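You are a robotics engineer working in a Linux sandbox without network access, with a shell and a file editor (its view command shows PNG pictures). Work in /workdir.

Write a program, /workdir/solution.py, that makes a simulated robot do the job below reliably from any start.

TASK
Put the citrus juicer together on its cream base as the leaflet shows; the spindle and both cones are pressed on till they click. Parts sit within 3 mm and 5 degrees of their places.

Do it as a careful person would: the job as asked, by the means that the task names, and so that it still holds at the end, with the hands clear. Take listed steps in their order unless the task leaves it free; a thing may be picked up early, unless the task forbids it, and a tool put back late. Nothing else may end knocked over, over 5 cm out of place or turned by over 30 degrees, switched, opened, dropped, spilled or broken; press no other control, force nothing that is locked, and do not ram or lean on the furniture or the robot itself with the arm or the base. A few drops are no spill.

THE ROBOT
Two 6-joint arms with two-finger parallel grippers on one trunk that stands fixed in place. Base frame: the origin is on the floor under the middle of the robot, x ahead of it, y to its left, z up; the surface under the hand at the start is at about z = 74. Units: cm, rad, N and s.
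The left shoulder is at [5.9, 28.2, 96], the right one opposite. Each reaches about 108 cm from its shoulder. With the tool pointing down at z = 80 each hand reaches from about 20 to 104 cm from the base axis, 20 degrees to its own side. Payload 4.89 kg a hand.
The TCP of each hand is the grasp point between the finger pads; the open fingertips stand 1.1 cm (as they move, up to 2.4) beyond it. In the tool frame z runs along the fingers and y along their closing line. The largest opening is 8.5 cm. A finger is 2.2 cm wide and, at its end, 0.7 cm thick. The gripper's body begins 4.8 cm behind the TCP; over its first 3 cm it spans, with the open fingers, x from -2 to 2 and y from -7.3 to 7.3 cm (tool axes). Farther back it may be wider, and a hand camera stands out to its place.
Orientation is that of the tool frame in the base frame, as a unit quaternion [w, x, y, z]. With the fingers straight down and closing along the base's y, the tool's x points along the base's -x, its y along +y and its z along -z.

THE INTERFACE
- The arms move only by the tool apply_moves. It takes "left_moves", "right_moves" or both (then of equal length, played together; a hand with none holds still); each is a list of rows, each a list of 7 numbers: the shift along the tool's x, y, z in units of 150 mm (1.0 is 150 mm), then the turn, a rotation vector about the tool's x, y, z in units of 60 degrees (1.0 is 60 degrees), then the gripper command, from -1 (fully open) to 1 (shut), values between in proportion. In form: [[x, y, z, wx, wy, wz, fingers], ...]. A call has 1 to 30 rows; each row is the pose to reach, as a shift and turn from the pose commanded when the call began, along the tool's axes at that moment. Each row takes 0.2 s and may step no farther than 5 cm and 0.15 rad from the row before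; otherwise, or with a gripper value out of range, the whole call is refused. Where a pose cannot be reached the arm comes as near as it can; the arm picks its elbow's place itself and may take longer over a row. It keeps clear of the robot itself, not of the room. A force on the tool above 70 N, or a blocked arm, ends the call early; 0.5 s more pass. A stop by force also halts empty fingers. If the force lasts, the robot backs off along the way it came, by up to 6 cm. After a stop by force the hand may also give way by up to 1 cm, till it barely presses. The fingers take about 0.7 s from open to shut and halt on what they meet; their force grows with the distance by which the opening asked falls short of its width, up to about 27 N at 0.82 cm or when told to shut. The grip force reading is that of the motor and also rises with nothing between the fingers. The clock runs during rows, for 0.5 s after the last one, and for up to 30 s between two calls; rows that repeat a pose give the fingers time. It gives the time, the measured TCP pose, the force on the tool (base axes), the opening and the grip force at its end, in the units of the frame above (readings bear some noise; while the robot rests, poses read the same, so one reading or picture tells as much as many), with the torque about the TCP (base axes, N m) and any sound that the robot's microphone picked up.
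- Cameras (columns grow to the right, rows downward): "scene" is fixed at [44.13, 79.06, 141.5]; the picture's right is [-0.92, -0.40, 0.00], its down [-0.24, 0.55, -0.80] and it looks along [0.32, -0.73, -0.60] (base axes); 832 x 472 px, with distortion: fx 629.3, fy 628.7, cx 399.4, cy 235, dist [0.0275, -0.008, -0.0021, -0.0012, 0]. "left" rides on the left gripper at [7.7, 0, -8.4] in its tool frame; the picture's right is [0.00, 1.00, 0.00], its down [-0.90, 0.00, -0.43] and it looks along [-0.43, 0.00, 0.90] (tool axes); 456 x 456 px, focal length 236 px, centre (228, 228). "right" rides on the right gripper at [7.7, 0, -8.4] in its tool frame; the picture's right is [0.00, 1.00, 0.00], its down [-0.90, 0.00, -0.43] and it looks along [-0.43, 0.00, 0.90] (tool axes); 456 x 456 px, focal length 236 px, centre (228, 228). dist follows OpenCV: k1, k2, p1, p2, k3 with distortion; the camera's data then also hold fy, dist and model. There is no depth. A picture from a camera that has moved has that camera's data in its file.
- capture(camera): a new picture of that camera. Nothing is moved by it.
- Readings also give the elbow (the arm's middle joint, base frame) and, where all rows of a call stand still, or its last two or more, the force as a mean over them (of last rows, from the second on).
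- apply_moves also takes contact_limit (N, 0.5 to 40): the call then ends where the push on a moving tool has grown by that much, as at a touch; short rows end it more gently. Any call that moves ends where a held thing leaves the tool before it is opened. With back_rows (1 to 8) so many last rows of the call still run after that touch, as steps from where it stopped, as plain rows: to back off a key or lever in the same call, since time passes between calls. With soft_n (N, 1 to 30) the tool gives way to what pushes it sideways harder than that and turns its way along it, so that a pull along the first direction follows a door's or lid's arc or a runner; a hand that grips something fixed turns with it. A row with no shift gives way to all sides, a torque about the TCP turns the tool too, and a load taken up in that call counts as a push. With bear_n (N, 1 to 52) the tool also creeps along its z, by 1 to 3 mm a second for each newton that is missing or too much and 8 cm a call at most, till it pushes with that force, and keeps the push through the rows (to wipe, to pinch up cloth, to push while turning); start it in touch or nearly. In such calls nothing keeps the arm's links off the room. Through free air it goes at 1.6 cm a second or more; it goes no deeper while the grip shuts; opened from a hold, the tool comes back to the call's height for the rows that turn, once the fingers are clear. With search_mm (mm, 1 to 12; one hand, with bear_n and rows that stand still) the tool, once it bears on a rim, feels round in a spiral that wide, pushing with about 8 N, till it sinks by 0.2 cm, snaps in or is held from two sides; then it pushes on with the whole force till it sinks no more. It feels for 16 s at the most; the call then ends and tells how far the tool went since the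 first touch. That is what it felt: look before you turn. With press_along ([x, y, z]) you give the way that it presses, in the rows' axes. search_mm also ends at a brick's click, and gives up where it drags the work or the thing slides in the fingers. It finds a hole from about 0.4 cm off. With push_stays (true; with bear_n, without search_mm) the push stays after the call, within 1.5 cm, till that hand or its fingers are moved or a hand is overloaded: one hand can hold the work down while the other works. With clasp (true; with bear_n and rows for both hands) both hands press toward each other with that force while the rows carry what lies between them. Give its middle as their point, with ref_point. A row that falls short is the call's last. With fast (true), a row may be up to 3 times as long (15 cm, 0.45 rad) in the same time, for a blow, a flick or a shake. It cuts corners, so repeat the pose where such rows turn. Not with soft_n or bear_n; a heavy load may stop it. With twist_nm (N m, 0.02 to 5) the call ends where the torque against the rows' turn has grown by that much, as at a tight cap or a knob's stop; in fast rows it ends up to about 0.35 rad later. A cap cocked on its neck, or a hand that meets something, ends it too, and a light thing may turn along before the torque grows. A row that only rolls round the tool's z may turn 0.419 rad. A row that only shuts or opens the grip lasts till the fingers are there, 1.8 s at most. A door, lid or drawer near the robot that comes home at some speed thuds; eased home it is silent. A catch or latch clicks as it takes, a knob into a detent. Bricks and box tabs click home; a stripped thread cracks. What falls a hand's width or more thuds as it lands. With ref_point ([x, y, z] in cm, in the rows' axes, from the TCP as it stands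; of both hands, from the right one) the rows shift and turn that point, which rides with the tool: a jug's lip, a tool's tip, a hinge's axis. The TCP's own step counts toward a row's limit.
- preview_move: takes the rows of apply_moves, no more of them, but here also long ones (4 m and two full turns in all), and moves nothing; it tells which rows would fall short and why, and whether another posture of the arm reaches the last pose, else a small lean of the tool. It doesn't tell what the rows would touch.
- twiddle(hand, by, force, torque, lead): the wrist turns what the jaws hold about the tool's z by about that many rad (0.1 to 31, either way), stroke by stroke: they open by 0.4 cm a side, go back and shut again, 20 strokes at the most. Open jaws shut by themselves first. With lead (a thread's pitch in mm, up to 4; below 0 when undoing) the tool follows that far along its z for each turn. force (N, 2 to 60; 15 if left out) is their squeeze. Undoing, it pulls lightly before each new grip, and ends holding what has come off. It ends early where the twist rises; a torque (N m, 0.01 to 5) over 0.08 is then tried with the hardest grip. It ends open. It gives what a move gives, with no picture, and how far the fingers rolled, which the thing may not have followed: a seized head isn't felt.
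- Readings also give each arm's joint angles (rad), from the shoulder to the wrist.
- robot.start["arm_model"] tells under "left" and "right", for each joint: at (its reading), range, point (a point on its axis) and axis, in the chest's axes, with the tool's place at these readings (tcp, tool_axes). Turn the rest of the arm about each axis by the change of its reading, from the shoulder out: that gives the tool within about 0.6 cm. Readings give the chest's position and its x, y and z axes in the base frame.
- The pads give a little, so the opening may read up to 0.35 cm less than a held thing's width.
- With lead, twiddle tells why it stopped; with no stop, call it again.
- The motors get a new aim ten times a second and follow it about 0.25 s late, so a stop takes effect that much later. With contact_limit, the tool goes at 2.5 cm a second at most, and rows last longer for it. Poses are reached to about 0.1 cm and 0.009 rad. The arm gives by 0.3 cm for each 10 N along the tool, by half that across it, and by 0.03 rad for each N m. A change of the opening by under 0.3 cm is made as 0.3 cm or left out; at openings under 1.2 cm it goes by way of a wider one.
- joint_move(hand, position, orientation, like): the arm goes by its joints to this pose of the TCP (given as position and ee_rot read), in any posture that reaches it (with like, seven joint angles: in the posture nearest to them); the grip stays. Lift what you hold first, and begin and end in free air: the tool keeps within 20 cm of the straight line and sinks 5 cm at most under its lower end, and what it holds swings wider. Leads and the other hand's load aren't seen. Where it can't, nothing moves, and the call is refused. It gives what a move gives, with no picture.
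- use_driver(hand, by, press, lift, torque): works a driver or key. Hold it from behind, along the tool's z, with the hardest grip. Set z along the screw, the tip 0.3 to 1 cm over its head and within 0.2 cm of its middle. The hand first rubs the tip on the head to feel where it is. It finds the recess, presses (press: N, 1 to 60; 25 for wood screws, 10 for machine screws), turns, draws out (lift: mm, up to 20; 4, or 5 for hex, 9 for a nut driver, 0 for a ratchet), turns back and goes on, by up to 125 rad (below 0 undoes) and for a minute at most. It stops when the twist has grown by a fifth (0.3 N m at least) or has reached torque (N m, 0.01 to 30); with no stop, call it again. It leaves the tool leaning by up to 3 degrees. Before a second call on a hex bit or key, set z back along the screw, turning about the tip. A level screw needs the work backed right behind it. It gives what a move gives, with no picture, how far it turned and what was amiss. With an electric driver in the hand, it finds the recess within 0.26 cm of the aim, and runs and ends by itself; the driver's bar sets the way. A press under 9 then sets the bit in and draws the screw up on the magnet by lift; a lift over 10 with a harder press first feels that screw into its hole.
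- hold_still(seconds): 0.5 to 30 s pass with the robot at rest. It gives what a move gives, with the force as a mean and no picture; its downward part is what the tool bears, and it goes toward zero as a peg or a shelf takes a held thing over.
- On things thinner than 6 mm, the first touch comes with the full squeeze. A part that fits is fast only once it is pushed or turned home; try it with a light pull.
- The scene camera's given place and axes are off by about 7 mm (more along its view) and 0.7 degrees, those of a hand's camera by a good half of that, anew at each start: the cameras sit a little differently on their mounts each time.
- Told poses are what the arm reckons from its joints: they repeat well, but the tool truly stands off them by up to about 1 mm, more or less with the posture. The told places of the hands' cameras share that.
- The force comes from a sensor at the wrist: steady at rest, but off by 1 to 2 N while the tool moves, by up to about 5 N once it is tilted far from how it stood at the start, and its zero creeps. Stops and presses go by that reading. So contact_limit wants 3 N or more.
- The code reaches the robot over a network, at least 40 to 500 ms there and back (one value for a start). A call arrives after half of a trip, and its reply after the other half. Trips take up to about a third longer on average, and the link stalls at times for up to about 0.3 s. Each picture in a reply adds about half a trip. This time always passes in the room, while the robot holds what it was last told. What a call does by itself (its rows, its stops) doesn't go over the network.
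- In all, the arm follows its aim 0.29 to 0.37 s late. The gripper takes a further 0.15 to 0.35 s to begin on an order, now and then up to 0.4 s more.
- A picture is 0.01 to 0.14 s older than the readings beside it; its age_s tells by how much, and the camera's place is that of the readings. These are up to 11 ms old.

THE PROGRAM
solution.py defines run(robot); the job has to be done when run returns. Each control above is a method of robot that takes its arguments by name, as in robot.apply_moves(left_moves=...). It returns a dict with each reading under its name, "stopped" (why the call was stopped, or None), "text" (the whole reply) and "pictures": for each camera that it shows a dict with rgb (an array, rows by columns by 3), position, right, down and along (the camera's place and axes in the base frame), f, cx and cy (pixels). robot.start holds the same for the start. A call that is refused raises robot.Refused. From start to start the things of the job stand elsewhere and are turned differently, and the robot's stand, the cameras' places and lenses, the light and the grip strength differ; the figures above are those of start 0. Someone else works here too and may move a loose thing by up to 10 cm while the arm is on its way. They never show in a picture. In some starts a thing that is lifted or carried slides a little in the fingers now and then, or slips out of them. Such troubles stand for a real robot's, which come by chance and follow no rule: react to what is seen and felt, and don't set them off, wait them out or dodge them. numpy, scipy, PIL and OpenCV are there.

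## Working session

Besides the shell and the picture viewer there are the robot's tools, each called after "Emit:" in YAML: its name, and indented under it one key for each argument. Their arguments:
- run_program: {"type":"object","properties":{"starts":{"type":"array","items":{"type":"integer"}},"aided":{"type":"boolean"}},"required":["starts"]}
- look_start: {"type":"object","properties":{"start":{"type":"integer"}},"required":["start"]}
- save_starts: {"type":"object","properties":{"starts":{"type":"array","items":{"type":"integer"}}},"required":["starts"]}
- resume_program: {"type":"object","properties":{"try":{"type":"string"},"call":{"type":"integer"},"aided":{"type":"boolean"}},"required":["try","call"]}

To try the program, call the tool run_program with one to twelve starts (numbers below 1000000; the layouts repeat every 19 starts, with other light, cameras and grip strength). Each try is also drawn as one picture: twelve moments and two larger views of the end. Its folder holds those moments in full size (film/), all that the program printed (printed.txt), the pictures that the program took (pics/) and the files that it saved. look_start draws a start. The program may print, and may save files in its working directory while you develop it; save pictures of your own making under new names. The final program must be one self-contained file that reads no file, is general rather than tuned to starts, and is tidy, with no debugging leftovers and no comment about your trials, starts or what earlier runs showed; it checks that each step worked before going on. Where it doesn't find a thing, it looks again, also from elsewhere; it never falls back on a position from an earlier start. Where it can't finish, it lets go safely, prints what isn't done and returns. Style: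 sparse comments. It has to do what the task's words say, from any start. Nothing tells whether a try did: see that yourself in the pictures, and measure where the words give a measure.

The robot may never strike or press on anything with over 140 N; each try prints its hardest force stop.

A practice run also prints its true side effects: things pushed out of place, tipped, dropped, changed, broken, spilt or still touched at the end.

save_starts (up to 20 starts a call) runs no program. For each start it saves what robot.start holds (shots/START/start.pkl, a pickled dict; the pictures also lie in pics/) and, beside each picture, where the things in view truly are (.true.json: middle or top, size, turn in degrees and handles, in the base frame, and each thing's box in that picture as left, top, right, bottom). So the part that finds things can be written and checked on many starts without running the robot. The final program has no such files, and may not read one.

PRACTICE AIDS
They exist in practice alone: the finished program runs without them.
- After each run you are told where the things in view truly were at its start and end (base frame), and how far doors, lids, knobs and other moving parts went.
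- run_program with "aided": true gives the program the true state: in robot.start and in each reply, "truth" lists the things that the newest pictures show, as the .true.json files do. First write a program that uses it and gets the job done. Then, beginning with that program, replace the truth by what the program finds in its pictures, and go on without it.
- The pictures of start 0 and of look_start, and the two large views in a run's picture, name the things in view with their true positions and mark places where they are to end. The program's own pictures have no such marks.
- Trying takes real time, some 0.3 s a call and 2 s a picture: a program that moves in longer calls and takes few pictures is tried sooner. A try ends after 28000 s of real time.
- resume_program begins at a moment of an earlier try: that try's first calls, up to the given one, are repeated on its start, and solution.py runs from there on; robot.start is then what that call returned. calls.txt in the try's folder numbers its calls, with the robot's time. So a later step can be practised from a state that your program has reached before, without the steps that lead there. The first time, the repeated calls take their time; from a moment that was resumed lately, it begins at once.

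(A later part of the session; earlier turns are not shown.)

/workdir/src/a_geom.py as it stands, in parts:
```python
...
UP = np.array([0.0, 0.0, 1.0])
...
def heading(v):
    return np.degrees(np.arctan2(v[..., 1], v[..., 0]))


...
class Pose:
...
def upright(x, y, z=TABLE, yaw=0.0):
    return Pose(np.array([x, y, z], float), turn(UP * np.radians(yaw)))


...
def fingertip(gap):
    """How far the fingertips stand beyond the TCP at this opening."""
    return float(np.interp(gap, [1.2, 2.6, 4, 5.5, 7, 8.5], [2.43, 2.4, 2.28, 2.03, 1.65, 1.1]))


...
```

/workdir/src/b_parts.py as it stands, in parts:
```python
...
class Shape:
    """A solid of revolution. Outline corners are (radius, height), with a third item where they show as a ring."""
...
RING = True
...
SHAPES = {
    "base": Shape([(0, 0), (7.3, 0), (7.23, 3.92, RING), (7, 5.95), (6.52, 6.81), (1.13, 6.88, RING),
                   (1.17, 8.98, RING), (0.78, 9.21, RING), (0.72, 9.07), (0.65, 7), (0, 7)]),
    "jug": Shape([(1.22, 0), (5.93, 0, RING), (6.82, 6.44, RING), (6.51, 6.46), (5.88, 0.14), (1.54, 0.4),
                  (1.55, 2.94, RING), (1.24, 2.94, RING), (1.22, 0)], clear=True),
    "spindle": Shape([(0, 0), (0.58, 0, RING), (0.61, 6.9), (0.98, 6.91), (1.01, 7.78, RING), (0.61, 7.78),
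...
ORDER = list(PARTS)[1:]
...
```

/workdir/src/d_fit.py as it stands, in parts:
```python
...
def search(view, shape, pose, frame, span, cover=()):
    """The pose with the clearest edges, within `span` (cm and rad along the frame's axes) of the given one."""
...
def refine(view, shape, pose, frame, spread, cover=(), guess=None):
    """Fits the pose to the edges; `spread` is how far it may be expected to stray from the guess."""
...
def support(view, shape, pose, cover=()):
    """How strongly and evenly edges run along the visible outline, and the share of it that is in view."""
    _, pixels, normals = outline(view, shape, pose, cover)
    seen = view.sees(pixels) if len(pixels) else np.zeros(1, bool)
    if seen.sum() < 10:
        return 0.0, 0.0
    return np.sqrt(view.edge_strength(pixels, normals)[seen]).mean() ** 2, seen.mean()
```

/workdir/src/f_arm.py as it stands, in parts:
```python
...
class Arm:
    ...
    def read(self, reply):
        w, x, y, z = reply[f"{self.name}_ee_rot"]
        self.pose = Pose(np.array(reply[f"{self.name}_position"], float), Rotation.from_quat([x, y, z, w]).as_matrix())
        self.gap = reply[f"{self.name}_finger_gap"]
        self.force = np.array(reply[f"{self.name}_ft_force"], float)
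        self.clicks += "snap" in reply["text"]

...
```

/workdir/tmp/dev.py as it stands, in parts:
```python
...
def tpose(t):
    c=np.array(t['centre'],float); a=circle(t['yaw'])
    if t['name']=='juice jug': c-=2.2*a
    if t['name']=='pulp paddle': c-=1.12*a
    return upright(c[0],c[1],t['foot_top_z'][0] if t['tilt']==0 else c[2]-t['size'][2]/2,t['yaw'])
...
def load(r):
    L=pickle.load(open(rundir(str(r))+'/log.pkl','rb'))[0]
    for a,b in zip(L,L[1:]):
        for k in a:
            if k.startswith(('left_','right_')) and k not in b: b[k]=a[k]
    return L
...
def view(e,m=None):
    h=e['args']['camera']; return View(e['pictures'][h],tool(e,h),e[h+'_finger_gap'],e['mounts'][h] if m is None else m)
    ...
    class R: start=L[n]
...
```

```bash
cd /workdir && cat src/h_job.py src/z_dev.py
```

```text
VEERS = (0, 35, -35)
FEELERS = np.vstack([np.zeros(3), 0.11 * circle(np.arange(0, 360, 60)), 0.24 * circle(np.arange(15, 360, 30))])


@dataclass
class Load:
    name: str
    arm: Arm
    held: Pose  # the part in the tool's frame
    origin: Pose  # where it was taken from


class Job:
    def __init__(self, robot):
        self.arms = [Arm(robot, "left"), Arm(robot, "right")]
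        self.room = Room()
        self.load = None
        self.clicked = set()
        self.veers = cycle(VEERS)

    # Moving about

    def nearest_arms(self, place):
        return sorted(self.arms, key=lambda arm: np.linalg.norm(arm.shoulder - place))

    def travel(self, arm, goal):
        for other in self.arms:
            if other is not arm and np.linalg.norm(other.pose.p - other.rest.p) > 2:
                self.follow(other, other.rest)
        self.follow(arm, goal)

    def follow(self, arm, goal):
        balls, without, step = hand_balls(arm.gap), (), 4.0
        if self.load and self.load.arm is arm:
            name = self.load.name
            points = SHAPES[name].cloud()
            if name == "jug":
                points = np.vstack([points] + [place @ SHAPES["handle"].cloud() for place in HANDLE_PLACES])
            balls = np.vstack([balls, np.pad(self.load.held @ points, ((0, 0), (0, 1)))])
            without, step = (name,), 2.5
        for pose in self.room.route(arm, goal, balls, without):
            if len(arm.between(arm.pose, pose, 0.3)) > 1:
                arm.go(pose, step)

    # Finding things

    def survey(self):
        self.arms[1].go(self.arms[1].rest)
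        views = []
        for arm in self.arms:
            views += self.calibrate(arm)
            arm.go(arm.pose + (104 - arm.pose.p[2]) * UP + 8 * unit(level(arm.shoulder - arm.pose.p)))
            arm.go(arm.rest)
        for name in sorted(ORDER, key=lambda name: -PARTS[name].contrast):
            self.notice(views, name)
        self.room.map_counter(views)
        for name in ORDER:
            if name not in self.room.poses and not any(self.find(name, self.room.seat(name).p, veer) for veer in VEERS):
                raise Unfinished(f"the {name} is not to be found")

    def calibrate(self, arm):
        """Looks over the counter, then at the base from all sides to learn how the camera sits."""
        for veer in (0, 0, *VEERS):
            views = []
            for pose in arm.viewpoints(veer):
                arm.go(pose)
                views.append(arm.look())
            base = spot(views, "base", [])
            if base is None:
                continue
            close = [max(views, key=lambda view: support(view, SHAPES["base"], base)[1])]
            for roll, lean, height in ((0, 0, 27), (-100, 0, 17), (0, 20, 17), (60, 0, 15), (135, 0, 24)):
                yaw = heading(base.p - arm.shoulder) + roll * arm.side
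                arm.go(arm.leaning(Pose(base.p + height * UP, pointing(yaw)), lean))
                close.append(arm.look())
            result = calibrate(close, base)
            if result:
                arm.mount, self.room.poses["base"] = result
                for view in views:
                    view.mount = arm.mount
                return views
        raise Unfinished("the base is not to be found")

    def notice(self, views, name, lying=False):
        """Enters the part's pose if these views show it on the counter."""
        room = self.room
        pose = spot(views, name, room.solids((name, "block") if name == "spindle" else (name,)), lying)
        if pose is None:
            return False
        if name == "jug":
            pose = upright(*pose.p, handle_heading(views, pose))
        if name == "spindle" and pose.tilt < 45:
            room.poses["block"] = pose @ IN_BLOCK.inverse
        room.poses[name] = pose
        return True

    def look_from(self, arm, pose):
        self.travel(arm, pose)
        if arm.command > -1:
            arm.grip(8.5)
        return arm.look()

    def find(self, name, near, veer=0):
        """Searches the counter for a part, beginning near this place."""
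        for arm in self.nearest_arms(near):
            views = []
            for pose in sorted(arm.viewpoints(veer), key=lambda pose: np.linalg.norm(pose.p + [4, 0, 0] - near)):
                views.append(self.look_from(arm, pose))
                if len(views) > 1 and self.notice(views[-2:], name, lying=True):
                    return True
        return False

    def find_stack(self, top, veer):
        """Finds the stack again, wherever it has been shifted, and returns a view of it from close above."""
        room = self.room
        arm = self.nearest_arms(room.poses["base"].p)[0]
        for height, spread in ((36, 11), (max(top, 17) + 8, 1)):
            place = room.poses["base"].p + height * UP
            view = self.look_from(arm, arm.leaning(Pose(place, pointing(heading(place - arm.shoulder) + veer))))
            self.sight_stack(view, spread, 0.1)
        return view

    def find_again(self, name):
        """Looks for a part on the stack and on the counter, first where it was last known to be."""
        room = self.room
        last = room.poses.pop(name, room.poses["base"])
        for veer in islice(self.veers, 3):
            view = self.find_stack(PARTS[name].seat + SHAPES[name].height, veer)
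            on_top = spot_on_top(view, name, room.seat(name), room.solids())
            if not (on_top and room.on_stack(last)) and self.find(name, last.p, veer):
                return
            if on_top:
                room.poses[name] = on_top
                return
        raise Unfinished(f"the {name} is not to be found")

    def sight(self, arm, name):
        """Measures a loose part from close by."""
        view, guess, cover = arm.look(), self.room.poses[name], self.room.solids((name,))
        spin = 0.1 * (name == "paddle")
        if self.room.on_stack(guess):
            pose = track(view, name, guess, [0.5, 0.5, 0.5, 0, 0, spin], [0.3, 0.3, 0.3, 0.05, 0.05, spin], cover)
        elif guess.tilt > 45:
            guess = search(view, SHAPES[name], guess, middle(name, guess), [1, 1, 0, 0, 0, 0.2], cover)
            guess = refine_lying(view, name, guess, cover)
            pose = guess if support(view, SHAPES[name], guess, cover)[0] > 0.6 * PARTS[name].contrast else None
        else:
            tilt = 0.02 * (name == "spindle")
            pose = track(view, name, guess, [1, 1, 0, 0, 0, spin], [0.7, 0.7, 0.05, tilt, tilt, spin], cover)
        if pose is None:
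            raise Mishap("it is not where it was")
        self.room.poses[name] = pose

    def sight_stack(self, view, spread, contrast=0.18):
        room = self.room
        shape, base, cover = room.stack_shape(), room.poses["base"], room.solids(room.stack)
        pose = search(view, shape, base, base, [spread, spread, 0, 0, 0, 0], cover)
        pose = refine(view, shape, pose, base, [spread, spread, 0, 0, 0, 0], cover, base)
        if support(view, shape, pose, cover)[0] < contrast:
            raise Mishap("the base is not where it was")
        room.move_stack(pose)

    def inspect(self, arm, name):
        """Measures how a part sits once the hand has let go of it."""
        room = self.room
        guess, spin = room.poses[name], 0.1 * (name == "paddle")
        pose = track(arm.look(), name, guess, [0.2, 0.2, 0.5, 0, 0, spin], [0.1, 0.1, 0.4, 0.03, 0.03, spin],
                     room.solids((name,)))
        if pose is None:
            raise Mishap("it is not in its place")
        room.poses[name] = pose

    def seated(self, name):
        pose = self.room.poses[name]
        return np.abs(pose.p - self.room.seat(name).p).max() < 0.35 and pose.tilt < 4

    # Handling

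    def pick(self, name, plan):
        arm, part, poses = plan.arm, PARTS[name], self.room.poses
        arm.grip(part.width + OPENING)
        clear = rise(name, poses[name], poses[name] @ plan.grasp) * UP
        self.travel(arm, poses[name] @ plan.grasp + clear + 3 * UP)
        self.sight(arm, name)
        arm.go(poses[name] @ plan.grasp + clear)
        self.sight(arm, name)
        arm.go(poses[name] @ plan.grasp + clear)
        arm.go(poses[name] @ plan.grasp, 0.5, contact_limit=5)
        self.sight(arm, name)
        if np.linalg.norm((poses[name] @ plan.grasp).p - arm.pose.p) > 0.15:
            arm.go(poses[name] @ plan.grasp, 0.3, contact_limit=5)
        arm.grip(0)
        if not -0.4 < arm.gap - part.width < (0.4 if poses[name].tilt < 45 else 1.4):
            raise Mishap("the grip missed")
        held = arm.pose.inverse @ poses[name]
        self.load = Load(name, arm, held + [0, -(held @ (part.tips * UP))[1], 0], poses[name])
        arm.go(arm.pose + self.room.headroom(poses[name]) * UP, 1.0)

    def bring(self, target):
        """Carries the load over the target and measures how it has slid or swung in the hand."""
        load, room = self.load, self.room
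        self.travel(load.arm, target @ load.held.inverse + (room.headroom(target) + 0.5) * UP)
        view, tool = load.arm.look(), load.arm.pose
        pads = upright(*tool @ ((fingertip(load.arm.gap) - 0.8) * UP), heading(tool.R[:, 1]) - 90)
        pose = track(view, load.name, tool @ load.held - 0.6 * UP, [0.4, 0, 1.2, 0, 0.1, 0],
                     [0.15, 0.05, 1.0, 0.005, 0.02, 0.03 * (load.name == "paddle")], frame=pads)
        if pose is None:
            raise Mishap("it sits badly in the hand")
        load.held, room.poses[load.name] = tool.inverse @ pose, pose
        return view

    def lower(self, target):
        """Feels the load down, trying round about where it catches, and tells whether it reached the target."""
        arm, part, goal = self.load.arm, PARTS[self.load.name], target @ self.load.held.inverse
        idle = arm.force
        for offset in FEELERS:
            arm.go(goal + offset + (arm.pose.p[2] - goal.p[2]) * UP)
            if not arm.move(goal + offset - 1.2 * UP, 0.25, contact_limit=4) or arm.gap < 0.6 * part.width:
                raise Mishap("it came to rest on nothing")
            if arm.pose.p[2] - goal.p[2] < part.leeway:
                return True
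            push = level(arm.force - idle)
            if np.linalg.norm(push) > 1.5:
                goal += 0.08 * unit(push)
            arm.go(arm.pose + 0.6 * UP)
        return False

    @staticmethod
    def press(arm, force, depth):
        """Pushes down little by little till something clicks, then eases off."""
        clicks, start, idle = arm.clicks, arm.pose, arm.force
        while arm.clicks == clicks and (arm.force - idle)[2] < force and start.p[2] - arm.pose.p[2] < depth:
            if arm.move(arm.pose - 0.15 * UP):
                break
        arm.move(arm.pose + 0.03 * max((arm.force - idle)[2], 0) * UP)
        return arm.clicks > clicks

    def release(self, target):
        load, self.load = self.load, None
        self.room.poses[load.name] = target
        load.arm.grip(load.arm.gap + 1.5)
        load.arm.go(load.arm.pose + (rise(load.name, target, load.arm.pose) + 1) * UP, 1.5)

    def set_down(self, target):
        """Lowers the load till something bears it, and lets go."""
        arm = self.load.arm
        if not self.lower(target):
            arm.move(arm.pose - 2 * UP, 0.25, contact_limit=4)
        self.release(target)

    def put_on(self, name):
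        """Takes the part from where it is to its seat."""
        room, part = self.room, PARTS[name]
        plan = plan_move(room, self.arms, name, room.seat(name))
        if plan is None:
            return self.put_aside(name)
        arm, yaw = plan.arm, heading(plan.target.R[:, 0])
        if not room.on_stack(room.poses[name]):
            self.travel(arm, plan.target @ plan.grasp + max(room.headroom(plan.target) + 2 - part.tips, 3) * UP)
            self.sight_stack(arm.look(), 1.0)
        self.pick(name, plan)
        view = self.bring(room.seat(name, yaw))
        self.sight_stack(view, 0.3 if SHAPES[name].radius < 5 else 0.03, 0.04 if name == "jug" else 0.18)
        if not self.lower(room.seat(name, yaw)):
            raise Mishap("it does not go in")
        if part.clicks and self.press(arm, 24, 1.0):
            self.clicked.add(name)
        self.release(room.seat(name, yaw))
        self.inspect(arm, name)

    def put_aside(self, name):
        """Moves a part that is hard to take to an open place, standing it up if it lies."""
        room = self.room
        place, lying = room.free_place(name), room.poses[name].tilt
        tilts = [0] if lying < 45 else [lying] if name == "spindle" else [20, 35, lying]
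        plans = (plan_move(room, self.arms, name, resting(name, place, tilt, 0)) for tilt in tilts)
        plan = next(filter(None, plans), None)
        if plan is None:
            raise Mishap("it cannot be taken from where it is")
        self.pick(name, plan)
        self.bring(plan.target)
        self.set_down(plan.target)
        if plan.target.tilt > 5:
            self.find_again(name)

    def push_home(self, name):
        """Presses on the top of a seated part with the closed fingertips."""
        seat = self.room.seat(name)
        arm, top = self.nearest_arms(seat.p)[0], seat.p + SHAPES[name].height * UP
        axes = arm.leaning(Pose(top + 7 * UP, pointing(heading(top - arm.shoulder)))).R
        touch = Pose(top - fingertip(0) * axes[:, 2], axes)
        self.travel(arm, touch + 3.5 * UP)
        self.sight_stack(arm.look(), 0.5)
        arm.grip(0.1)
        touch += self.room.seat(name).p - seat.p
        arm.go(touch + 1.5 * UP)
        arm.move(touch - 0.6 * UP, 0.2, contact_limit=4)
        if self.press(arm, 40, 1.0):
            self.clicked.add(name)
        arm.go(touch + 3.5 * UP)
        arm.grip(6)
        self.inspect(arm, name)

    def free_hands(self):
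        """Puts back what is still held, and opens the fingers."""
        load = self.load
        if load and load.arm.gap > 0.6 * PARTS[load.name].width:
            self.follow(load.arm, load.origin @ load.held.inverse + (self.room.headroom(load.origin) + 1.5) * UP)
            self.set_down(load.origin)
        elif load:
            self.room.poses[load.name] = load.arm.pose @ load.held
        self.load = None
        for arm in self.arms:
            if arm.command > 0.9:
                arm.grip(arm.gap + 1.5)
                arm.move(arm.pose + 4 * UP, 1.5)

    # The job

    def persist(self, name, step):
        """Repeats a step on a part till it reports the end, sorting things out after each mishap."""
        upset = False
        for _ in range(14):
            try:
                if upset:
                    self.free_hands()
                    self.find_again(name)
                upset = False
                if step(name):
                    return
            except Mishap as mishap:
                print(f"{name}: {mishap}")
                upset = True
        raise Unfinished(f"the {name} would not go on")

    def make_handy(self, name):
        """Brings a part forward if the growing stack would bar the way to it."""
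        plan = plan_move(self.room.before(name), self.arms, name, self.room.seat(name))
        if plan and plan.cost < 30:
            return True
        self.put_aside(name)
        return False

    def install(self, name):
        room = self.room
        if name in self.clicked or (self.seated(name) and not PARTS[name].clicks):
            pose = room.seat(name) if name in self.clicked else room.poses[name]
            room.poses[name] = upright(*pose.p[:2], room.seat(name).p[2], heading(pose.R[:, 0]))
            room.stack.append(name)
        elif self.seated(name):
            self.push_home(name)
        else:
            self.put_on(name)
        return name in room.stack

    def finish(self):
        with suppress(Mishap):
            self.free_hands()
        for arm in self.arms:
            with suppress(Mishap):
                self.follow(arm, arm.rest)


def run(robot):
    job = Job(robot)
    try:
        job.survey()
        for name in ("small cone", "large cone"):
            job.persist(name, job.make_handy)
        for name in ORDER:
            job.persist(name, job.install)
    except (Unfinished, Mishap, robot.Refused) as trouble:
        print(f"Stopped: {trouble}. Not put on: {', '.join(name for name in ORDER if name not in job.room.stack)}.")
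    job.finish()


# ---- dev only
import pickle, sys, traceback
NAME={'juicer base':'base','juice jug':'jug','fine sieve':'sieve','pulp basket':'basket','pulp paddle':'paddle','dome lid':'lid','drive spindle':'spindle','small cone':'small cone','large cone':'large cone','spindle block':'block'}
class Spy:
    def __init__(s,r): s.r=r; s.start=r.start; s.T={}; s.log=[]; s.n=0; s.job=None; s.note(r.start,'start',{})
    def note(s,o,n,k):
        for t in o.get('truth',None) or []:
            if t['name'] in NAME: s.T[NAME[t['name']]]=t
        f=sys._getframe(); st=[]; part=None
        while f:
            st.append(f.f_code.co_name)
            if f.f_code.co_name =='persist': part=f.f_locals.get('name')
            f=f.f_back
        e={k_:v for k_,v in o.items() if k_ not in('truth','arm_model') and (k_!='pictures' or n=='capture')}
        e.update(call=n,n=s.n,args={a:b for a,b in k.items() if not a.endswith('moves')},T=dict(s.T),stack=[x for x in st[2:st.index('run') if 'run' in st else 2]],part=part)
        if s.job: e['poses']={a:(b.p.copy(),b.R.copy()) for a,b in s.job.room.poses.items()}; e['mounts']={a.name:a.mount for a in s.job.arms}; e['seated']=list(s.job.room.stack); l=s.job.load; e['load']=l and (l.name,l.held.p,l.held.R,l.arm.name,l.origin.p,l.origin.R)
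        s.log.append(e); s.n+=1
    @property
    def Refused(s): return s.r.Refused
    def __getattr__(s,n):
        def f(**k):
            o=getattr(s.r,n)(**k); s.note(o,n,k); return o
        return f
_run=run; _init=Job.__init__
def run(robot):
    spy=Spy(robot)
    def init(self,r): _init(self,r); spy.job=self
    Job.__init__=init
    try: _run(spy)
    except Exception: traceback.print_exc(file=sys.stdout,limit=-4)
    finally: pickle.dump((spy.log,spy.job.room.clutter,spy.job.room.counter),open('log.pkl','wb'))
```

```bash
cd /workdir && cat tmp/dev.py tmp/drops.py tmp/trace.py tmp/jugfit.py; ls runs
```

```text
import pickle,glob,numpy as np,cv2,sys,os,re
os.chdir('/workdir')
for f in sorted(glob.glob('src/[a-y]_*.py')): exec(compile(open(f).read(),f,'exec'))
np.set_printoptions(precision=2,suppress=True,linewidth=160)
NAME={'juicer base':'base','juice jug':'jug','fine sieve':'sieve','pulp basket':'basket','pulp paddle':'paddle','dome lid':'lid','drive spindle':'spindle','small cone':'small cone','large cone':'large cone','spindle block':'block'}
def tpose(t):
    c=np.array(t['centre'],float); a=circle(t['yaw'])
    if t['name']=='juice jug': c-=2.2*a
    if t['name']=='pulp paddle': c-=1.12*a
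    return upright(c[0],c[1],t['foot_top_z'][0] if t['tilt']==0 else c[2]-t['size'][2]/2,t['yaw'])
def rundir(r):
    return r if os.path.isdir(r) else sorted(glob.glob(f'runs/*_start{r}'))[-1] if '_' not in str(r) else 'runs/'+r
def load(r):
    L=pickle.load(open(rundir(str(r))+'/log.pkl','rb'))[0]
    for a,b in zip(L,L[1:]):
        for k in a:
            if k.startswith(('left_','right_')) and k not in b: b[k]=a[k]
    return L
def tool(e,h):
    w,x,y,z=e[h+'_ee_rot']; return Pose(np.array(e[h+'_position'],float),Rotation.from_quat([x,y,z,w]).as_matrix())
def view(e,m=None):
    h=e['args']['camera']; return View(e['pictures'][h],tool(e,h),e[h+'_finger_gap'],e['mounts'][h] if m is None else m)
def rgb(e): return e['pictures'][e['args']['camera']]['rgb']
def job_at(L,n):
    class R: start=L[n]
    j=Job(R); e=L[n]
    j.room.poses={k:Pose(*v) for k,v in e['poses'].items()}; j.room.stack=list(e['seated'])
    for a in j.arms: a.mount=e['mounts'][a.name]
    if e['load']: l=e['load']; j.load=Load(l[0],j.arms[l[3]=='right'],Pose(*l[1:3]),Pose(*l[4:]))
    return j
def sheet(ims,nc,name='tmp/m.png'):
    ims=list(ims)
    while len(ims)%nc: ims.append(ims[0]*0)
    cv2.imwrite(name,np.vstack([np.hstack(ims[i:i+nc]) for i in range(0,len(ims),nc)]))
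def overlay(v,shape,pose,S=470,label='',marg=1.25,col=(0,0,255),rgb=None,cover=()):
    X,u,_=outline(v,shape,pose,cover); ok=v.sees(u)
    lo,hi=np.maximum(u.min(0),0),np.minimum(u.max(0),456); c=(lo+hi)/2; s=S/(max(hi-lo)*marg+8)
    Mx=np.array([[-s,0,S/2+s*c[0]],[0,-s,S/2+s*c[1]]])
    im=cv2.warpAffine(np.ascontiguousarray(rgb[...,::-1]),Mx,(S,S),flags=cv2.INTER_CUBIC)
    for p,k in zip(u@Mx[:,:2].T+Mx[:,2],ok): cv2.circle(im,tuple(int(x*16) for x in p),16,col if k else (255,0,0),-1,cv2.LINE_AA,4)
    cv2.putText(im,label,(4,14),0,0.5,(0,255,255),1); return im
def extra(e): return [l[:90] for l in e['text'].split('\n') if l and not l.startswith(('t:','left_','right_','chest','left j','right j'))]
# drops.py RUN.. : drops, slides and moves
exec(open('/workdir/tmp/dev.py').read())
for r in sys.argv[1:]:
  L=load(r); out=[]
  for a,b in zip(L,L[1:]):
    st='/'.join(x for x in b['stack'][::-1] if x not in('persist','install','send','move','go','follow'))
    if b.get('stopped') and 'left the tool' in b['stopped'] and b.get('load'):
        k=b['load'][0]; h=b['load'][3]; t=next((c['T'][k] for c in L[b['n']+3:b['n']+4]),b['T'][k])
        out.append(f"DROP {b['n']} {k} {st} tool {tool(a,h).p}->{tool(b,h).p} from {b['load'][4]} to {np.array(t['centre'])} tilt {t['tilt']}")
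    for k,t in b['T'].items():
        if k in a['T']:
            d=np.array(t['centre'])-a['T'][k]['centre']
            held=(b.get('load') and b['load'][0]==k) or (a.get('load') and a['load'][0]==k)
            if np.linalg.norm(d)>1.5 and not held: out.append(f"MOVE {b['n']} {k} {np.array(a['T'][k]['centre'])}->{np.array(t['centre'])} {st}")
    if b['call']=='capture' and b['stack'][1]=='bring' and b['n']+1<len(L) and L[b['n']+1]['load']:
        k=b['load'][0]; n=L[b['n']+1]; s=n['load'][1]-b['load'][1]; err=n['poses'][k][0]-tpose(b['T'][k]).p
        if np.linalg.norm(s)>0.3 or np.linalg.norm(err)>0.25: out.append(f"SLIDE {b['n']} {k} {s} err {err} tilt {Pose(*n['poses'][k]).tilt:.1f}/{b['T'][k]['tilt']}")
    if b.get('stopped') and 'lower' in b['stack'] and b['load']:
        k=b['load'][0]; z=b['T'][k]['foot_top_z'][0]-74-PARTS[k].seat
        if z>0.45: out.append(f"CATCH {b['n']} {k} {z:.1f}")
    if 'leant' in b['text']: out.append(f"LEANT {b['n']} {st}")
  print('==',r,*out,sep='\n  ')
# trace.py RUN [from to | part]
exec(open('/workdir/tmp/dev.py').read())
L=load(sys.argv[1]); a=sys.argv[2:]
for i,e in enumerate(L[1:],1):
    if a and a[0].isdigit() and not int(a[0])<=i<=int(a[1]): continue
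    if a and not a[0].isdigit() and e['part']!=a[0]: continue
    h=e['args'].get('camera') or max(('left','right'),key=lambda h:np.linalg.norm(tool(e,h).p-tool(L[i-1],h).p)+abs(e[h+'_finger_gap']-L[i-1][h+'_finger_gap']))
    T=tool(e,h); t=e['T'].get(e['part'])
    print(i,h[0],'/'.join(x for x in e['stack'][::-1] if x not in('persist','install','send','move','go','follow','<lambda>')),T.p,f"{heading(-T.R[:,0]):.0f} {180-T.tilt:.0f} g{e[h+'_finger_gap']}",np.array(e[h+'_ft_force']).round(0),t and (tpose(t).p,t['tilt']),*[x[:50] for x in extra(e) if e['call']!='capture'])
exec(open('/workdir/tmp/dev.py').read())
data=[]
for r in '0 1 2 3 4 5 6 7 8 10 11 13 16'.split():
    L=load(r)
    for i,e in enumerate(L[:-1]):
        if e['call']=='capture' and e['part']=='jug' and e['stack'][1] in('inspect','bring') and e['T']['jug']['tilt']==0:
            p=tpose(e['T']['jug']); p=p+(L[-1]['poses']['base'][0]-tpose(L[-1]['T']['base']).p)
            data.append((view(e),p,e['stack'][1]))
print(len(data))
rs=np.arange(5.5,7.1,0.05); zs=np.arange(-0.4,7.2,0.1); a=np.arange(0,360,4)
ims=[]
for kind in('bring','inspect'):
  acc=np.zeros((len(zs),len(rs)));n=0
  for v,p,k in data:
    if k!=kind: continue
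    n+=1
    P=rs[None,:,None,None]*circle(a)+zs[:,None,None,None]*UP
    u=v.project(p@P); nr=unit(v.project(p@(P+0.02*circle(a+90)))-u)[...,::-1]*[1,-1]
    s=v.sees(u); acc+=(np.sqrt(v.edge_strength(u,nr))*s).sum(2)/s.sum(2)
  acc=(acc/n)**2
  pk=np.argwhere((acc==cv2.dilate(acc,np.ones((3,3),np.uint8)))&(acc>0.12))
  print(kind,[(round(rs[j],2),round(zs[i],1),round(acc[i,j],2)) for i,j in pk])
002_start1
003_start0
004_start0
005_start0
006_start0
006_start1
007_start15
008_start19
008_start20
008_start21
008_start23
008_start24
008_start25
008_start26
008_start27
009_start0
010_start1
010_start12
010_start14
010_start18
010_start3
010_start9
012_start0
012_start1
012_start3
013_start0
013_start1
013_start2
013_start4
013_start5
013_start6
014_start1
014_start10
014_start11
014_start13
014_start16
014_start6
014_start7
014_start8
```

```bash
cd /workdir && cat > tmp/jugfit2.py <<'EOF'
exec(open('/workdir/tmp/dev.py').read())
data=[]
for r in sorted(glob.glob('runs/01[0234]_start*')):
    try: L=load(r)
    except Exception as ex: continue
    for i,e in enumerate(L[:-1]):
        if e['call']=='capture' and e['part']=='jug' and e['stack'][1]=='bring' and e.get('load') and e['T']['jug']['tilt']<3:
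            p=tpose(e['T']['jug']); off=(L[-1]['poses']['base'][0]-tpose(L[-1]['T']['base']).p)
            data.append((r,view(e),p+off,Pose(*e['load'][1:3]),e['T']['jug']['tilt']))
print(len(data))
def shp(inner,floor):
    return Shape([(1.22, 0), (5.93, 0, RING) if floor else (5.93,0), (6.82, 6.44, RING), (6.51, 6.46,RING) if inner else (6.51,6.46), (5.88, 0.14), (1.54, 0.4),
                  (1.55, 2.94, RING), (1.24, 2.94, RING), (1.22, 0)], clear=True)
for label,sh,spread,span in [('now',shp(0,1),[0.15,0.05,1,0.005,0.02,0],[0.4,0,1.2,0,0.1,0]),('inner',shp(1,1),[0.15,0.05,1,0.005,0.02,0],[0.4,0,1.2,0,0.1,0]),('inner nofloor',shp(1,0),[0.15,0.05,1,0.005,0.02,0],[0.4,0,1.2,0,0.1,0]),
   ('inner tight',shp(1,1),[0.04,0.04,1,0.005,0.01,0],[0,0,1.2,0,0.05,0]),('inner nofloor tight',shp(1,0),[0.04,0.04,1,0.005,0.01,0],[0,0,1.2,0,0.05,0]),('none',None,0,0)]:
    E=[]
    for r,v,p,held,tilt in data:
        t=v.tool; pads=upright(*t@((fingertip(v.gap)-0.8)*UP),heading(t.R[:,1])-90)
        g=t@held-0.6*UP
        q=t@held if sh is None else refine(v,sh,search(v,sh,g,pads,span),pads,spread,(),g)
        E.append([*(pads.R.T@(q.p-p.p)),q.tilt,tilt,support(v,sh or SHAPES['jug'],q)[0]])
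    E=np.array(E); print(label,'mean',E.mean(0),'sd',E.std(0),'max',np.abs(E).max(0),'minsup',E[:,-1].min())
    if label in('inner','none'): print(E)
EOF
timeout 500 python3 tmp/jugfit2.py
```

```text
18
now mean [0.22 0.45 0.07 0.74 0.22 0.24] sd [0.94 1.75 0.11 0.89 0.53 0.05] max [4.03 7.64 0.27 2.65 2.   0.32] minsup 0.11813412907236752
inner mean [0.19 0.45 0.08 0.77 0.22 0.27] sd [0.93 1.73 0.13 0.87 0.53 0.05] max [3.97 7.59 0.3  2.64 2.   0.37] minsup 0.1557266472821403
[[ 3.97  7.59  0.22  0.37  0.    0.2 ]
 [ 0.12  0.12 -0.03  0.24  0.    0.32]
 [ 0.1   0.2   0.05  0.27  0.    0.32]
 [ 0.09 -0.06  0.16  0.2   0.    0.26]
 [-0.09 -0.02  0.03  0.58  1.    0.34]
 [ 0.12  0.03  0.08  2.33  2.    0.33]
 [-0.13  0.13  0.3   0.58  0.    0.16]
 [ 0.06  0.16  0.25  0.39  0.    0.24]
 [ 0.1   0.14  0.26  0.08  0.    0.25]
 [ 0.09 -0.08  0.    0.18  0.    0.27]
 [-0.4  -0.11 -0.13  2.46  0.    0.22]
 [-0.06  0.16 -0.04  0.14  1.    0.37]
 [ 0.1   0.05 -0.01  0.15  0.    0.25]
 [-0.04  0.03  0.22  1.21  0.    0.24]
 [-0.45 -0.04 -0.1   1.78  0.    0.23]
 [ 0.09  0.11  0.17  0.08  0.    0.25]
 [ 0.13 -0.09  0.02  0.19  0.    0.31]
 [-0.31 -0.16  0.06  2.64  0.    0.29]]
inner nofloor mean [0.21 0.45 0.08 0.89 0.22 0.32] sd [0.93 1.73 0.15 1.06 0.53 0.07] max [3.95 7.58 0.46 3.55 2.   0.41] minsup 0.16798388086677088
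inner tight mean [0.23 0.45 0.11 0.55 0.22 0.25] sd [0.93 1.75 0.11 0.41 0.53 0.05] max [4.03 7.63 0.3  1.52 2.   0.34] minsup 0.15704438774801344
inner nofloor tight mean [0.23 0.45 0.1  0.51 0.22 0.29] sd [0.92 1.73 0.11 0.4  0.53 0.07] max [4.   7.58 0.3  1.45 2.   0.4 ] minsup 0.12842641992415726
none mean [0.24 0.44 0.12 0.23 0.22 0.12] sd [0.93 1.73 0.17 0.14 0.53 0.05] max [4.03 7.57 0.67 0.52 2.   0.22] minsup 0.022087063058545655
[[ 4.03  7.57  0.21  0.47  0.    0.18]
 [ 0.21  0.05 -0.02  0.14  0.    0.12]
 [ 0.12  0.14  0.03  0.11  0.    0.22]
 [-0.04 -0.08  0.09  0.12  0.    0.08]
 [-0.04 -0.01  0.02  0.49  1.    0.2 ]
 [ 0.03 -0.01  0.24  0.17  2.    0.07]
 [-0.12  0.14  0.67  0.52  0.    0.08]
 [ 0.2   0.16  0.24  0.23  0.    0.02]
 [ 0.14  0.15  0.24  0.26  0.    0.1 ]
 [ 0.   -0.04  0.02  0.12  0.    0.12]
 [-0.08 -0.15  0.05  0.1   0.    0.15]
 [ 0.06  0.19 -0.04  0.09  1.    0.09]
 [ 0.    0.01 -0.01  0.19  0.    0.08]
 [-0.06  0.04  0.02  0.14  0.    0.13]
 [-0.17 -0.03 -0.02  0.23  0.    0.14]
 [ 0.13  0.07  0.16  0.26  0.    0.12]
 [ 0.03 -0.1   0.04  0.12  0.    0.15]
 [-0.15 -0.17  0.26  0.35  0.    0.09]]
```

```bash
cd /workdir && timeout 300 python3 tmp/drops.py 014_start1 014_start6 014_start7 014_start8 014_start10 014_start11 014_start13 014_start16 | cut -c1-150 | grep -v "^  DROP\|MOVE" | tr '\n' ';' | sed 's/==/\n==/g'
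```

```text
==;  014_start1;  CATCH 219 small cone 1.3;  CATCH 222 small cone 1.3;
==;  014_start6;
==;  014_start7;
==;  014_start8;  SLIDE 61 jug [0.18 0.01 0.2 ] err [ 0.26  0.18 -0.05] tilt 2.7/0;  CATCH 63 jug 1.8;  SLIDE 164 paddle [-0.09 -0.07  0.28] err [ 0.09  0.01 -0.18] tilt 0.3/0;  CATCH 166 paddle 2.7;
==;  014_start10;  SLIDE 58 jug [0.32 0.04 0.19] err [-0.27 -0.21 -0.18] tilt 2.5/0;  CATCH 60 jug 1.5;  CATCH 63 jug 1.7;  CATCH 66 jug 1.7;  CATCH 69 jug 1.6;  CATCH 72 jug 1.2;  CATCH 75 jug 1.4;  CATCH 78 jug 1.5;  CATCH 81 jug 1.7;  CATCH 84 jug 1.7;  CATCH 87 jug 1.7;  CATCH 90 jug 1.7;  CATCH 93 jug 1.6;  CATCH 96 jug 1.5;  CATCH 99 jug 1.2;  CATCH 288 paddle 1.6;  CATCH 291 paddle 1.6;  CATCH 294 paddle 1.3;  CATCH 297 paddle 1.5;  CATCH 300 paddle 1.9;  CATCH 303 paddle 1.0;  CATCH 306 paddle 1.0;  CATCH 309 paddle 0.6;  SLIDE 396 lid [-0.1  -0.05 -0.02] err [ 0.35  0.26 -0.31] tilt 0.2/4;  CATCH 399 lid 0.5;  CATCH 402 lid 0.5;  CATCH 405 lid 0.6;  CATCH 408 lid 0.5;  CATCH 411 lid 0.5;  CATCH 414 lid 0.5;  CATCH 417 lid 0.5;  CATCH 420 lid 0.6;  CATCH 423 lid 0.6;  CATCH 426 lid 0.6;  CATCH 429 lid 0.6;  CATCH 432 lid 0.6;  CATCH 435 lid 0.6;  CATCH 438 lid 0.5;  CATCH 441 lid 0.5;  CATCH 447 lid 0.5;  CATCH 450 lid 0.6;  CATCH 453 lid 0.5;
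==;  014_start11;  SLIDE 103 spindle [0.07 0.03 2.14] err [-0.1  -0.06 -0.01] tilt 0.2/0;
==;  014_start13;
==;  014_start16;  SLIDE 108 jug [0. 0. 0.] err [ 16.88  31.48 -11.73] tilt 0.0/0;  SLIDE 338 lid [ 0.22  0.02 -0.34] err [-0.4  -0.18  0.16] tilt 0.9/0;
```

```bash
cd /workdir && timeout 100 python3 tmp/trace.py 014_start10 283 314 | cut -c1-170; timeout 100 python3 tmp/trace.py 014_start1 215 230 | cut -c1-170;  timeout 100 python3 tmp/trace.py 014_start8 163 172 | cut -c1-170; python3 - <<'EOF'
exec(open('/workdir/tmp/dev.py').read())
for r in ('014_start10','014_start1','014_start8'):
    L=load(r); print(tpose(L[-1]['T']['base']).p, L[-1]['poses']['base'][0])
EOF
```

```text
283 r put_on/bring/travel [ 92.37 -14.11  99.44] 13 20 g2.41 [-2.  1. -1.] (array([ 92.89, -13.97,  94.4 ]), 0)
284 r put_on/bring/travel [71.12 -1.69 99.53] 20 20 g2.41 [-0.  0. -0.] (array([71.66, -1.48, 94.4 ]), 0)
285 r put_on/bring/look [71.12 -1.69 99.53] 20 20 g2.41 [-0.  0. -0.] (array([71.66, -1.48, 94.4 ]), 0)
286 r put_on/lower [71.02 -1.66 99.51] 21 20 g2.41 [-0.  0.  0.] (array([71.57, -1.46, 94.4 ]), 0)
287 r put_on/lower [71.1  -1.6  94.62] 20 20 g2.41 [ 0. -0.  1.] (array([71.67, -1.36, 89.5 ]), 0)
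288 r put_on/lower [71.11 -1.6  93.72] 21 20 g2.41 [ 0.  1. -0.] (array([71.67, -1.36, 88.65]), 1) stopped in row 6 (right hand): the force on the to
289 r put_on/lower [71.08 -1.59 94.25] 21 20 g2.41 [ 2.  2. -2.] (array([71.67, -1.36, 89.2 ]), 0)
290 r put_on/lower [71.12 -1.68 94.31] 20 20 g2.41 [ 0.  3. -1.] (array([71.67, -1.46, 89.2 ]), 0)
291 r put_on/lower [71.12 -1.66 93.74] 20 20 g2.41 [-0.  1. -0.] (array([71.67, -1.46, 88.6 ]), 0) stopped in row 5 (right hand): the force on the to
292 r put_on/lower [71.13 -1.67 94.29] 20 20 g2.41 [ 0.  3. -1.] (array([71.67, -1.46, 89.2 ]), 0)
293 r put_on/lower [71.09 -1.58 94.35] 20 20 g2.41 [ 0. -0.  0.] (array([71.67, -1.36, 89.3 ]), 0)
294 r put_on/lower [71.09 -1.57 93.38] 20 20 g2.41 [-1. -0. -1.] (array([71.67, -1.36, 88.3 ]), 0) stopped in row 7 (right hand): the force on the to
295 r put_on/lower [71.09 -1.58 93.92] 20 20 g2.41 [ 2. -0. -2.] (array([71.67, -1.36, 88.9 ]), 0)
296 r put_on/lower [71.07 -1.6  93.93] 21 20 g2.41 [ 2. -1. -0.] (array([71.67, -1.36, 88.8 ]), 0)
297 r put_on/lower [71.06 -1.59 93.63] 21 20 g2.41 [ 3. -0. -2.] (array([71.67, -1.36, 88.55]), 1) stopped in row 4 (right hand): the force on the to
298 r put_on/lower [71.06 -1.58 94.17] 21 20 g2.41 [ 3. -1. -2.] (array([71.57, -1.36, 89.15]), 1)
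299 r put_on/lower [71.01 -1.59 94.2 ] 20 20 g2.41 [ 4. -1. -2.] (array([71.56, -1.38, 89.15]), 1)
300 r put_on/lower [71.07 -1.6  94.06] 20 20 g2.41 [ 3. -0. -2.] (array([71.56, -1.38, 88.95]), 1) stopped in row 4 (right hand): the force on the to
301 r put_on/lower [71.01 -1.59 94.64] 20 20 g2.41 [ 3. -0. -3.] (array([71.56, -1.38, 89.65]), 1)
302 r put_on/lower [71.09 -1.62 94.69] 21 20 g2.41 [ 1.  2. -1.] (array([71.57, -1.36, 89.6 ]), 0)
303 r put_on/lower [71.09 -1.64 93.03] 21 20 g2.41 [ 1.  3. -2.] (array([71.67, -1.46, 88.  ]), 0) stopped in row 10 (right hand): the force on the t
304 r put_on/lower [71.11 -1.67 93.66] 21 20 g2.41 [ 1.  3. -2.] (array([71.67, -1.46, 88.6 ]), 0)
305 r put_on/lower [71.16 -1.7  93.73] 21 20 g2.41 [-3.  4. -1.] (array([71.67, -1.46, 88.6 ]), 0)
306 r put_on/lower [71.24 -1.65 93.06] 20 20 g2.41 [-3.  2. -1.] (array([71.77, -1.46, 88.  ]), 0) stopped in row 5 (right hand): the force on the to
307 r put_on/lower [71.22 -1.68 93.72] 20 20 g2.41 [-3.  4. -2.] (array([71.77, -1.46, 88.6 ]), 0)
308 r put_on/lower [71.31 -1.59 93.77] 20 20 g2.41 [-7. -0.  0.] (array([71.87, -1.36, 88.7 ]), 0)
309 r put_on/lower [71.33 -1.6  92.75] 20 20 g2.41 [-6.  0. -2.] (array([71.77, -1.36, 87.75]), 1) stopped in row 7 (right hand): the force on the to
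310 r put_on/release/grip [71.29 -1.59 92.75] 20 20 g3.96 [-1.  0. -0.] (array([71.65, -1.29, 87.  ]), 0)
311 r put_on/release [71.46 -1.58 95.26] 20 20 g3.96 [-1.  0. -0.] (array([71.65, -1.29, 87.  ]), 0)
312 r put_on/inspect/look [71.46 -1.58 95.26] 20 20 g3.96 [-1.  0. -0.] (array([71.65, -1.29, 87.  ]), 0)
313 r put_on/travel [ 71.41  -1.53 105.97] 20 20 g3.96 [-1.  0. -0.] (array([88.8,  0.2, 74. ]), 0)
314 r put_on/travel [ 45.09 -51.97 105.98] -10 0 g3.96 [-0.  0.  0.] (array([88.8,  0.2, 74. ]), 0)
215 l put_on/bring/travel [85.73 25.68 97.19] -0 0 g4.37 [ 0. -0. -0.] (array([85.7, 25.7, 94.4]), 0)
216 l put_on/bring/travel [76.37 11.5  97.27] -10 0 g4.37 [ 0.  0. -0.] (array([76.3, 11.5, 94.5]), 0)
217 l put_on/bring/look [76.37 11.5  97.27] -10 0 g4.37 [ 0.  0. -0.] (array([76.3, 11.5, 94.5]), 0)
218 l put_on/lower [76.21 11.44 97.27] -10 1 g4.37 [ 1. -0. -0.] (array([76.2 , 11.4 , 94.45]), 1)
219 l put_on/lower [76.31 11.49 94.36] -10 1 g4.37 [-1. -1. -1.] (array([76.3 , 11.5 , 91.65]), 1) stopped in row 14 (left hand): the force on the to
220 l put_on/lower [76.3  11.49 95.  ] -10 1 g4.37 [ 1. -0. -1.] (array([76.3 , 11.5 , 92.25]), 1)
221 l put_on/lower [76.4  11.43 94.99] -10 1 g4.37 [ 1. -0. -1.] (array([76.4 , 11.4 , 92.25]), 1)
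222 l put_on/lower [76.29 11.46 94.35] -10 1 g4.37 [-0.  0. -0.] (array([76.3 , 11.5 , 91.55]), 1) stopped in row 5 (left hand): the force on the too
223 l put_on/lower [76.4  11.44 95.  ] -10 1 g4.37 [ 0.  0. -1.] (array([76.4 , 11.4 , 92.25]), 1)
224 l put_on/lower [76.3  11.54 94.98] -11 0 g4.37 [ 0. -0. -0.] (array([76.3, 11.5, 92.2]), 0)
225 l put_on/lower [76.25 11.53 93.21] -10 1 g4.37 [ 0. -1.  1.] (array([76.2, 11.5, 90.4]), 0) stopped in row 10 (left hand): the force on the to
226 l put_on/press [76.24 11.52 93.2 ] -10 1 g4.37 [ 0. -1.  3.] (array([76.2, 11.5, 90.4]), 0)
227 l put_on/press [76.25 11.55 93.19] -10 1 g4.37 [ 0. -2.  7.] (array([76.2, 11.5, 90.4]), 0)
228 r put_on/press [ 45.11 -52.05 105.8 ] -10 0 g3.84 [-0. -0. -1.] (array([76.2, 11.5, 90.4]), 0)
229 l put_on/press [76.26 11.54 93.18] -10 1 g4.37 [-1. -2. 12.] (array([76.2, 11.5, 90.4]), 0)
230 l put_on/press [76.27 11.52 93.18] -10 1 g4.37 [-1. -0. 14.] (array([76.3, 11.5, 90.4]), 0)
163 r put_on/bring/travel [79.17 -2.04 99.23] 60 0 g2.33 [ 0.  0. -0.] (array([79.22, -1.94, 94.3 ]), 0)
164 r put_on/bring/look [79.17 -2.04 99.23] 60 0 g2.33 [ 0.  0. -0.] (array([79.22, -1.94, 94.3 ]), 0)
165 r put_on/lower [79.07 -2.07 99.2 ] 60 0 g2.33 [ 0.  0. -0.] (array([79.12, -2.04, 94.3 ]), 0)
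166 r put_on/lower [79.13 -2.03 94.52] 60 0 g2.33 [ 1.  2. -1.] (array([79.12, -2.04, 89.7 ]), 0) stopped in row 20 (right hand): the force on the t
167 r put_on/lower [79.08 -2.19 95.17] 60 0 g2.33 [ 0.  1. -1.] (array([79.12, -2.14, 90.3 ]), 0)
168 r put_on/lower [79.21 -2.04 95.15] 59 0 g2.33 [ 0.  0. -0.] (array([79.22, -1.94, 90.3 ]), 0)
169 r put_on/lower [79.2  -1.95 91.85] 59 0 g2.33 [-1.  1.  1.] (array([79.22, -1.94, 87.  ]), 0) stopped in row 16 (right hand): the force on the t
170 r put_on/release/grip [79.26 -2.04 91.86] 60 0 g3.84 [0. 1. 0.] (array([79.22, -1.94, 87.  ]), 0)
171 r put_on/release [79.26 -1.96 94.98] 60 0 g3.84 [ 0.  1. -0.] (array([79.22, -1.94, 87.  ]), 0)
172 r put_on/inspect/look [79.26 -1.96 94.98] 60 0 g3.84 [ 0.  1. -0.] (array([79.22, -1.94, 87.  ]), 0)
[71.7 -1.4 74. ] [71.68 -1.27 73.97]
[76.2 11.5 74. ] [76.26 11.49 74.08]
[79.2 -1.9 74. ] [79.21 -1.98 73.9 ]
```

```bash
cd /workdir && cat > tmp/ends.py <<'EOF'
# ends.py RUN.. : true offsets from the base axis at the inspect and at the end, and the inspect's estimate
exec(open('/workdir/tmp/dev.py').read())
S={k:[] for k in ORDER}
for r in sys.argv[1:]:
    L=load(r); T=L[-1]['T']; b=tpose(T['base']).p
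    for i,e in enumerate(L[:-1]):
        if e['call']=='capture' and e['stack'][1]=='inspect':
            k=e['part']; n=L[i+1]['poses']; est=n[k][0]-n['base'][0]; tr=tpose(e['T'][k]).p-tpose(e['T']['base']).p
            S[k].append([np.hypot(*tr[:2]),np.hypot(*est[:2]),np.hypot(*(est-tr)[:2]),np.hypot(*(tpose(T[k]).p-b)[:2]),np.hypot(*(n['base'][0]-tpose(e['T']['base']).p)[:2])])
for k,v in S.items():
    v=np.array(v); print(f'{k:11s}',len(v),'true,est,err,end,base err: mean',v.mean(0),'max',v.max(0))
EOF
timeout 400 python3 tmp/ends.py 013_start0 013_start2 013_start4 013_start5 014_start1 014_start6 014_start7 014_start8 014_start10 014_start11 014_start13 014_start16; tail -30 runs/014_start10/calls.txt | cut -c1-200 | head -5; ls runs/014_start10
```

```text
jug         12 true,est,err,end,base err: mean [0.04 0.05 0.05 0.06 0.08] max [0.12 0.12 0.1  0.14 0.16]
spindle     12 true,est,err,end,base err: mean [0.   0.   0.   0.   0.09] max [0.   0.   0.   0.   0.18]
sieve       12 true,est,err,end,base err: mean [0.06 0.05 0.04 0.07 0.09] max [0.14 0.09 0.08 0.2  0.18]
basket      12 true,est,err,end,base err: mean [0.06 0.05 0.05 0.08 0.1 ] max [0.14 0.1  0.1  0.3  0.17]
paddle      12 true,est,err,end,base err: mean [0.08 0.02 0.08 0.09 0.11] max [0.13 0.05 0.13 0.13 0.18]
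small cone  12 true,est,err,end,base err: mean [0.  0.  0.  0.  0.1] max [0.   0.   0.   0.   0.21]
large cone  12 true,est,err,end,base err: mean [0.   0.   0.   0.   0.11] max [0.   0.   0.   0.   0.23]
lid         12 true,est,err,end,base err: mean [0.08 0.04 0.08 0.08 0.1 ] max [0.1  0.11 0.21 0.1  0.18]
467 722.2 s apply_moves
468 722.3 s capture
469 724.4 s apply_moves
470 724.5 s capture
471 727.0 s apply_moves
calls.txt
film
film.png
log.pkl
pics
printed.txt
solution.py
```

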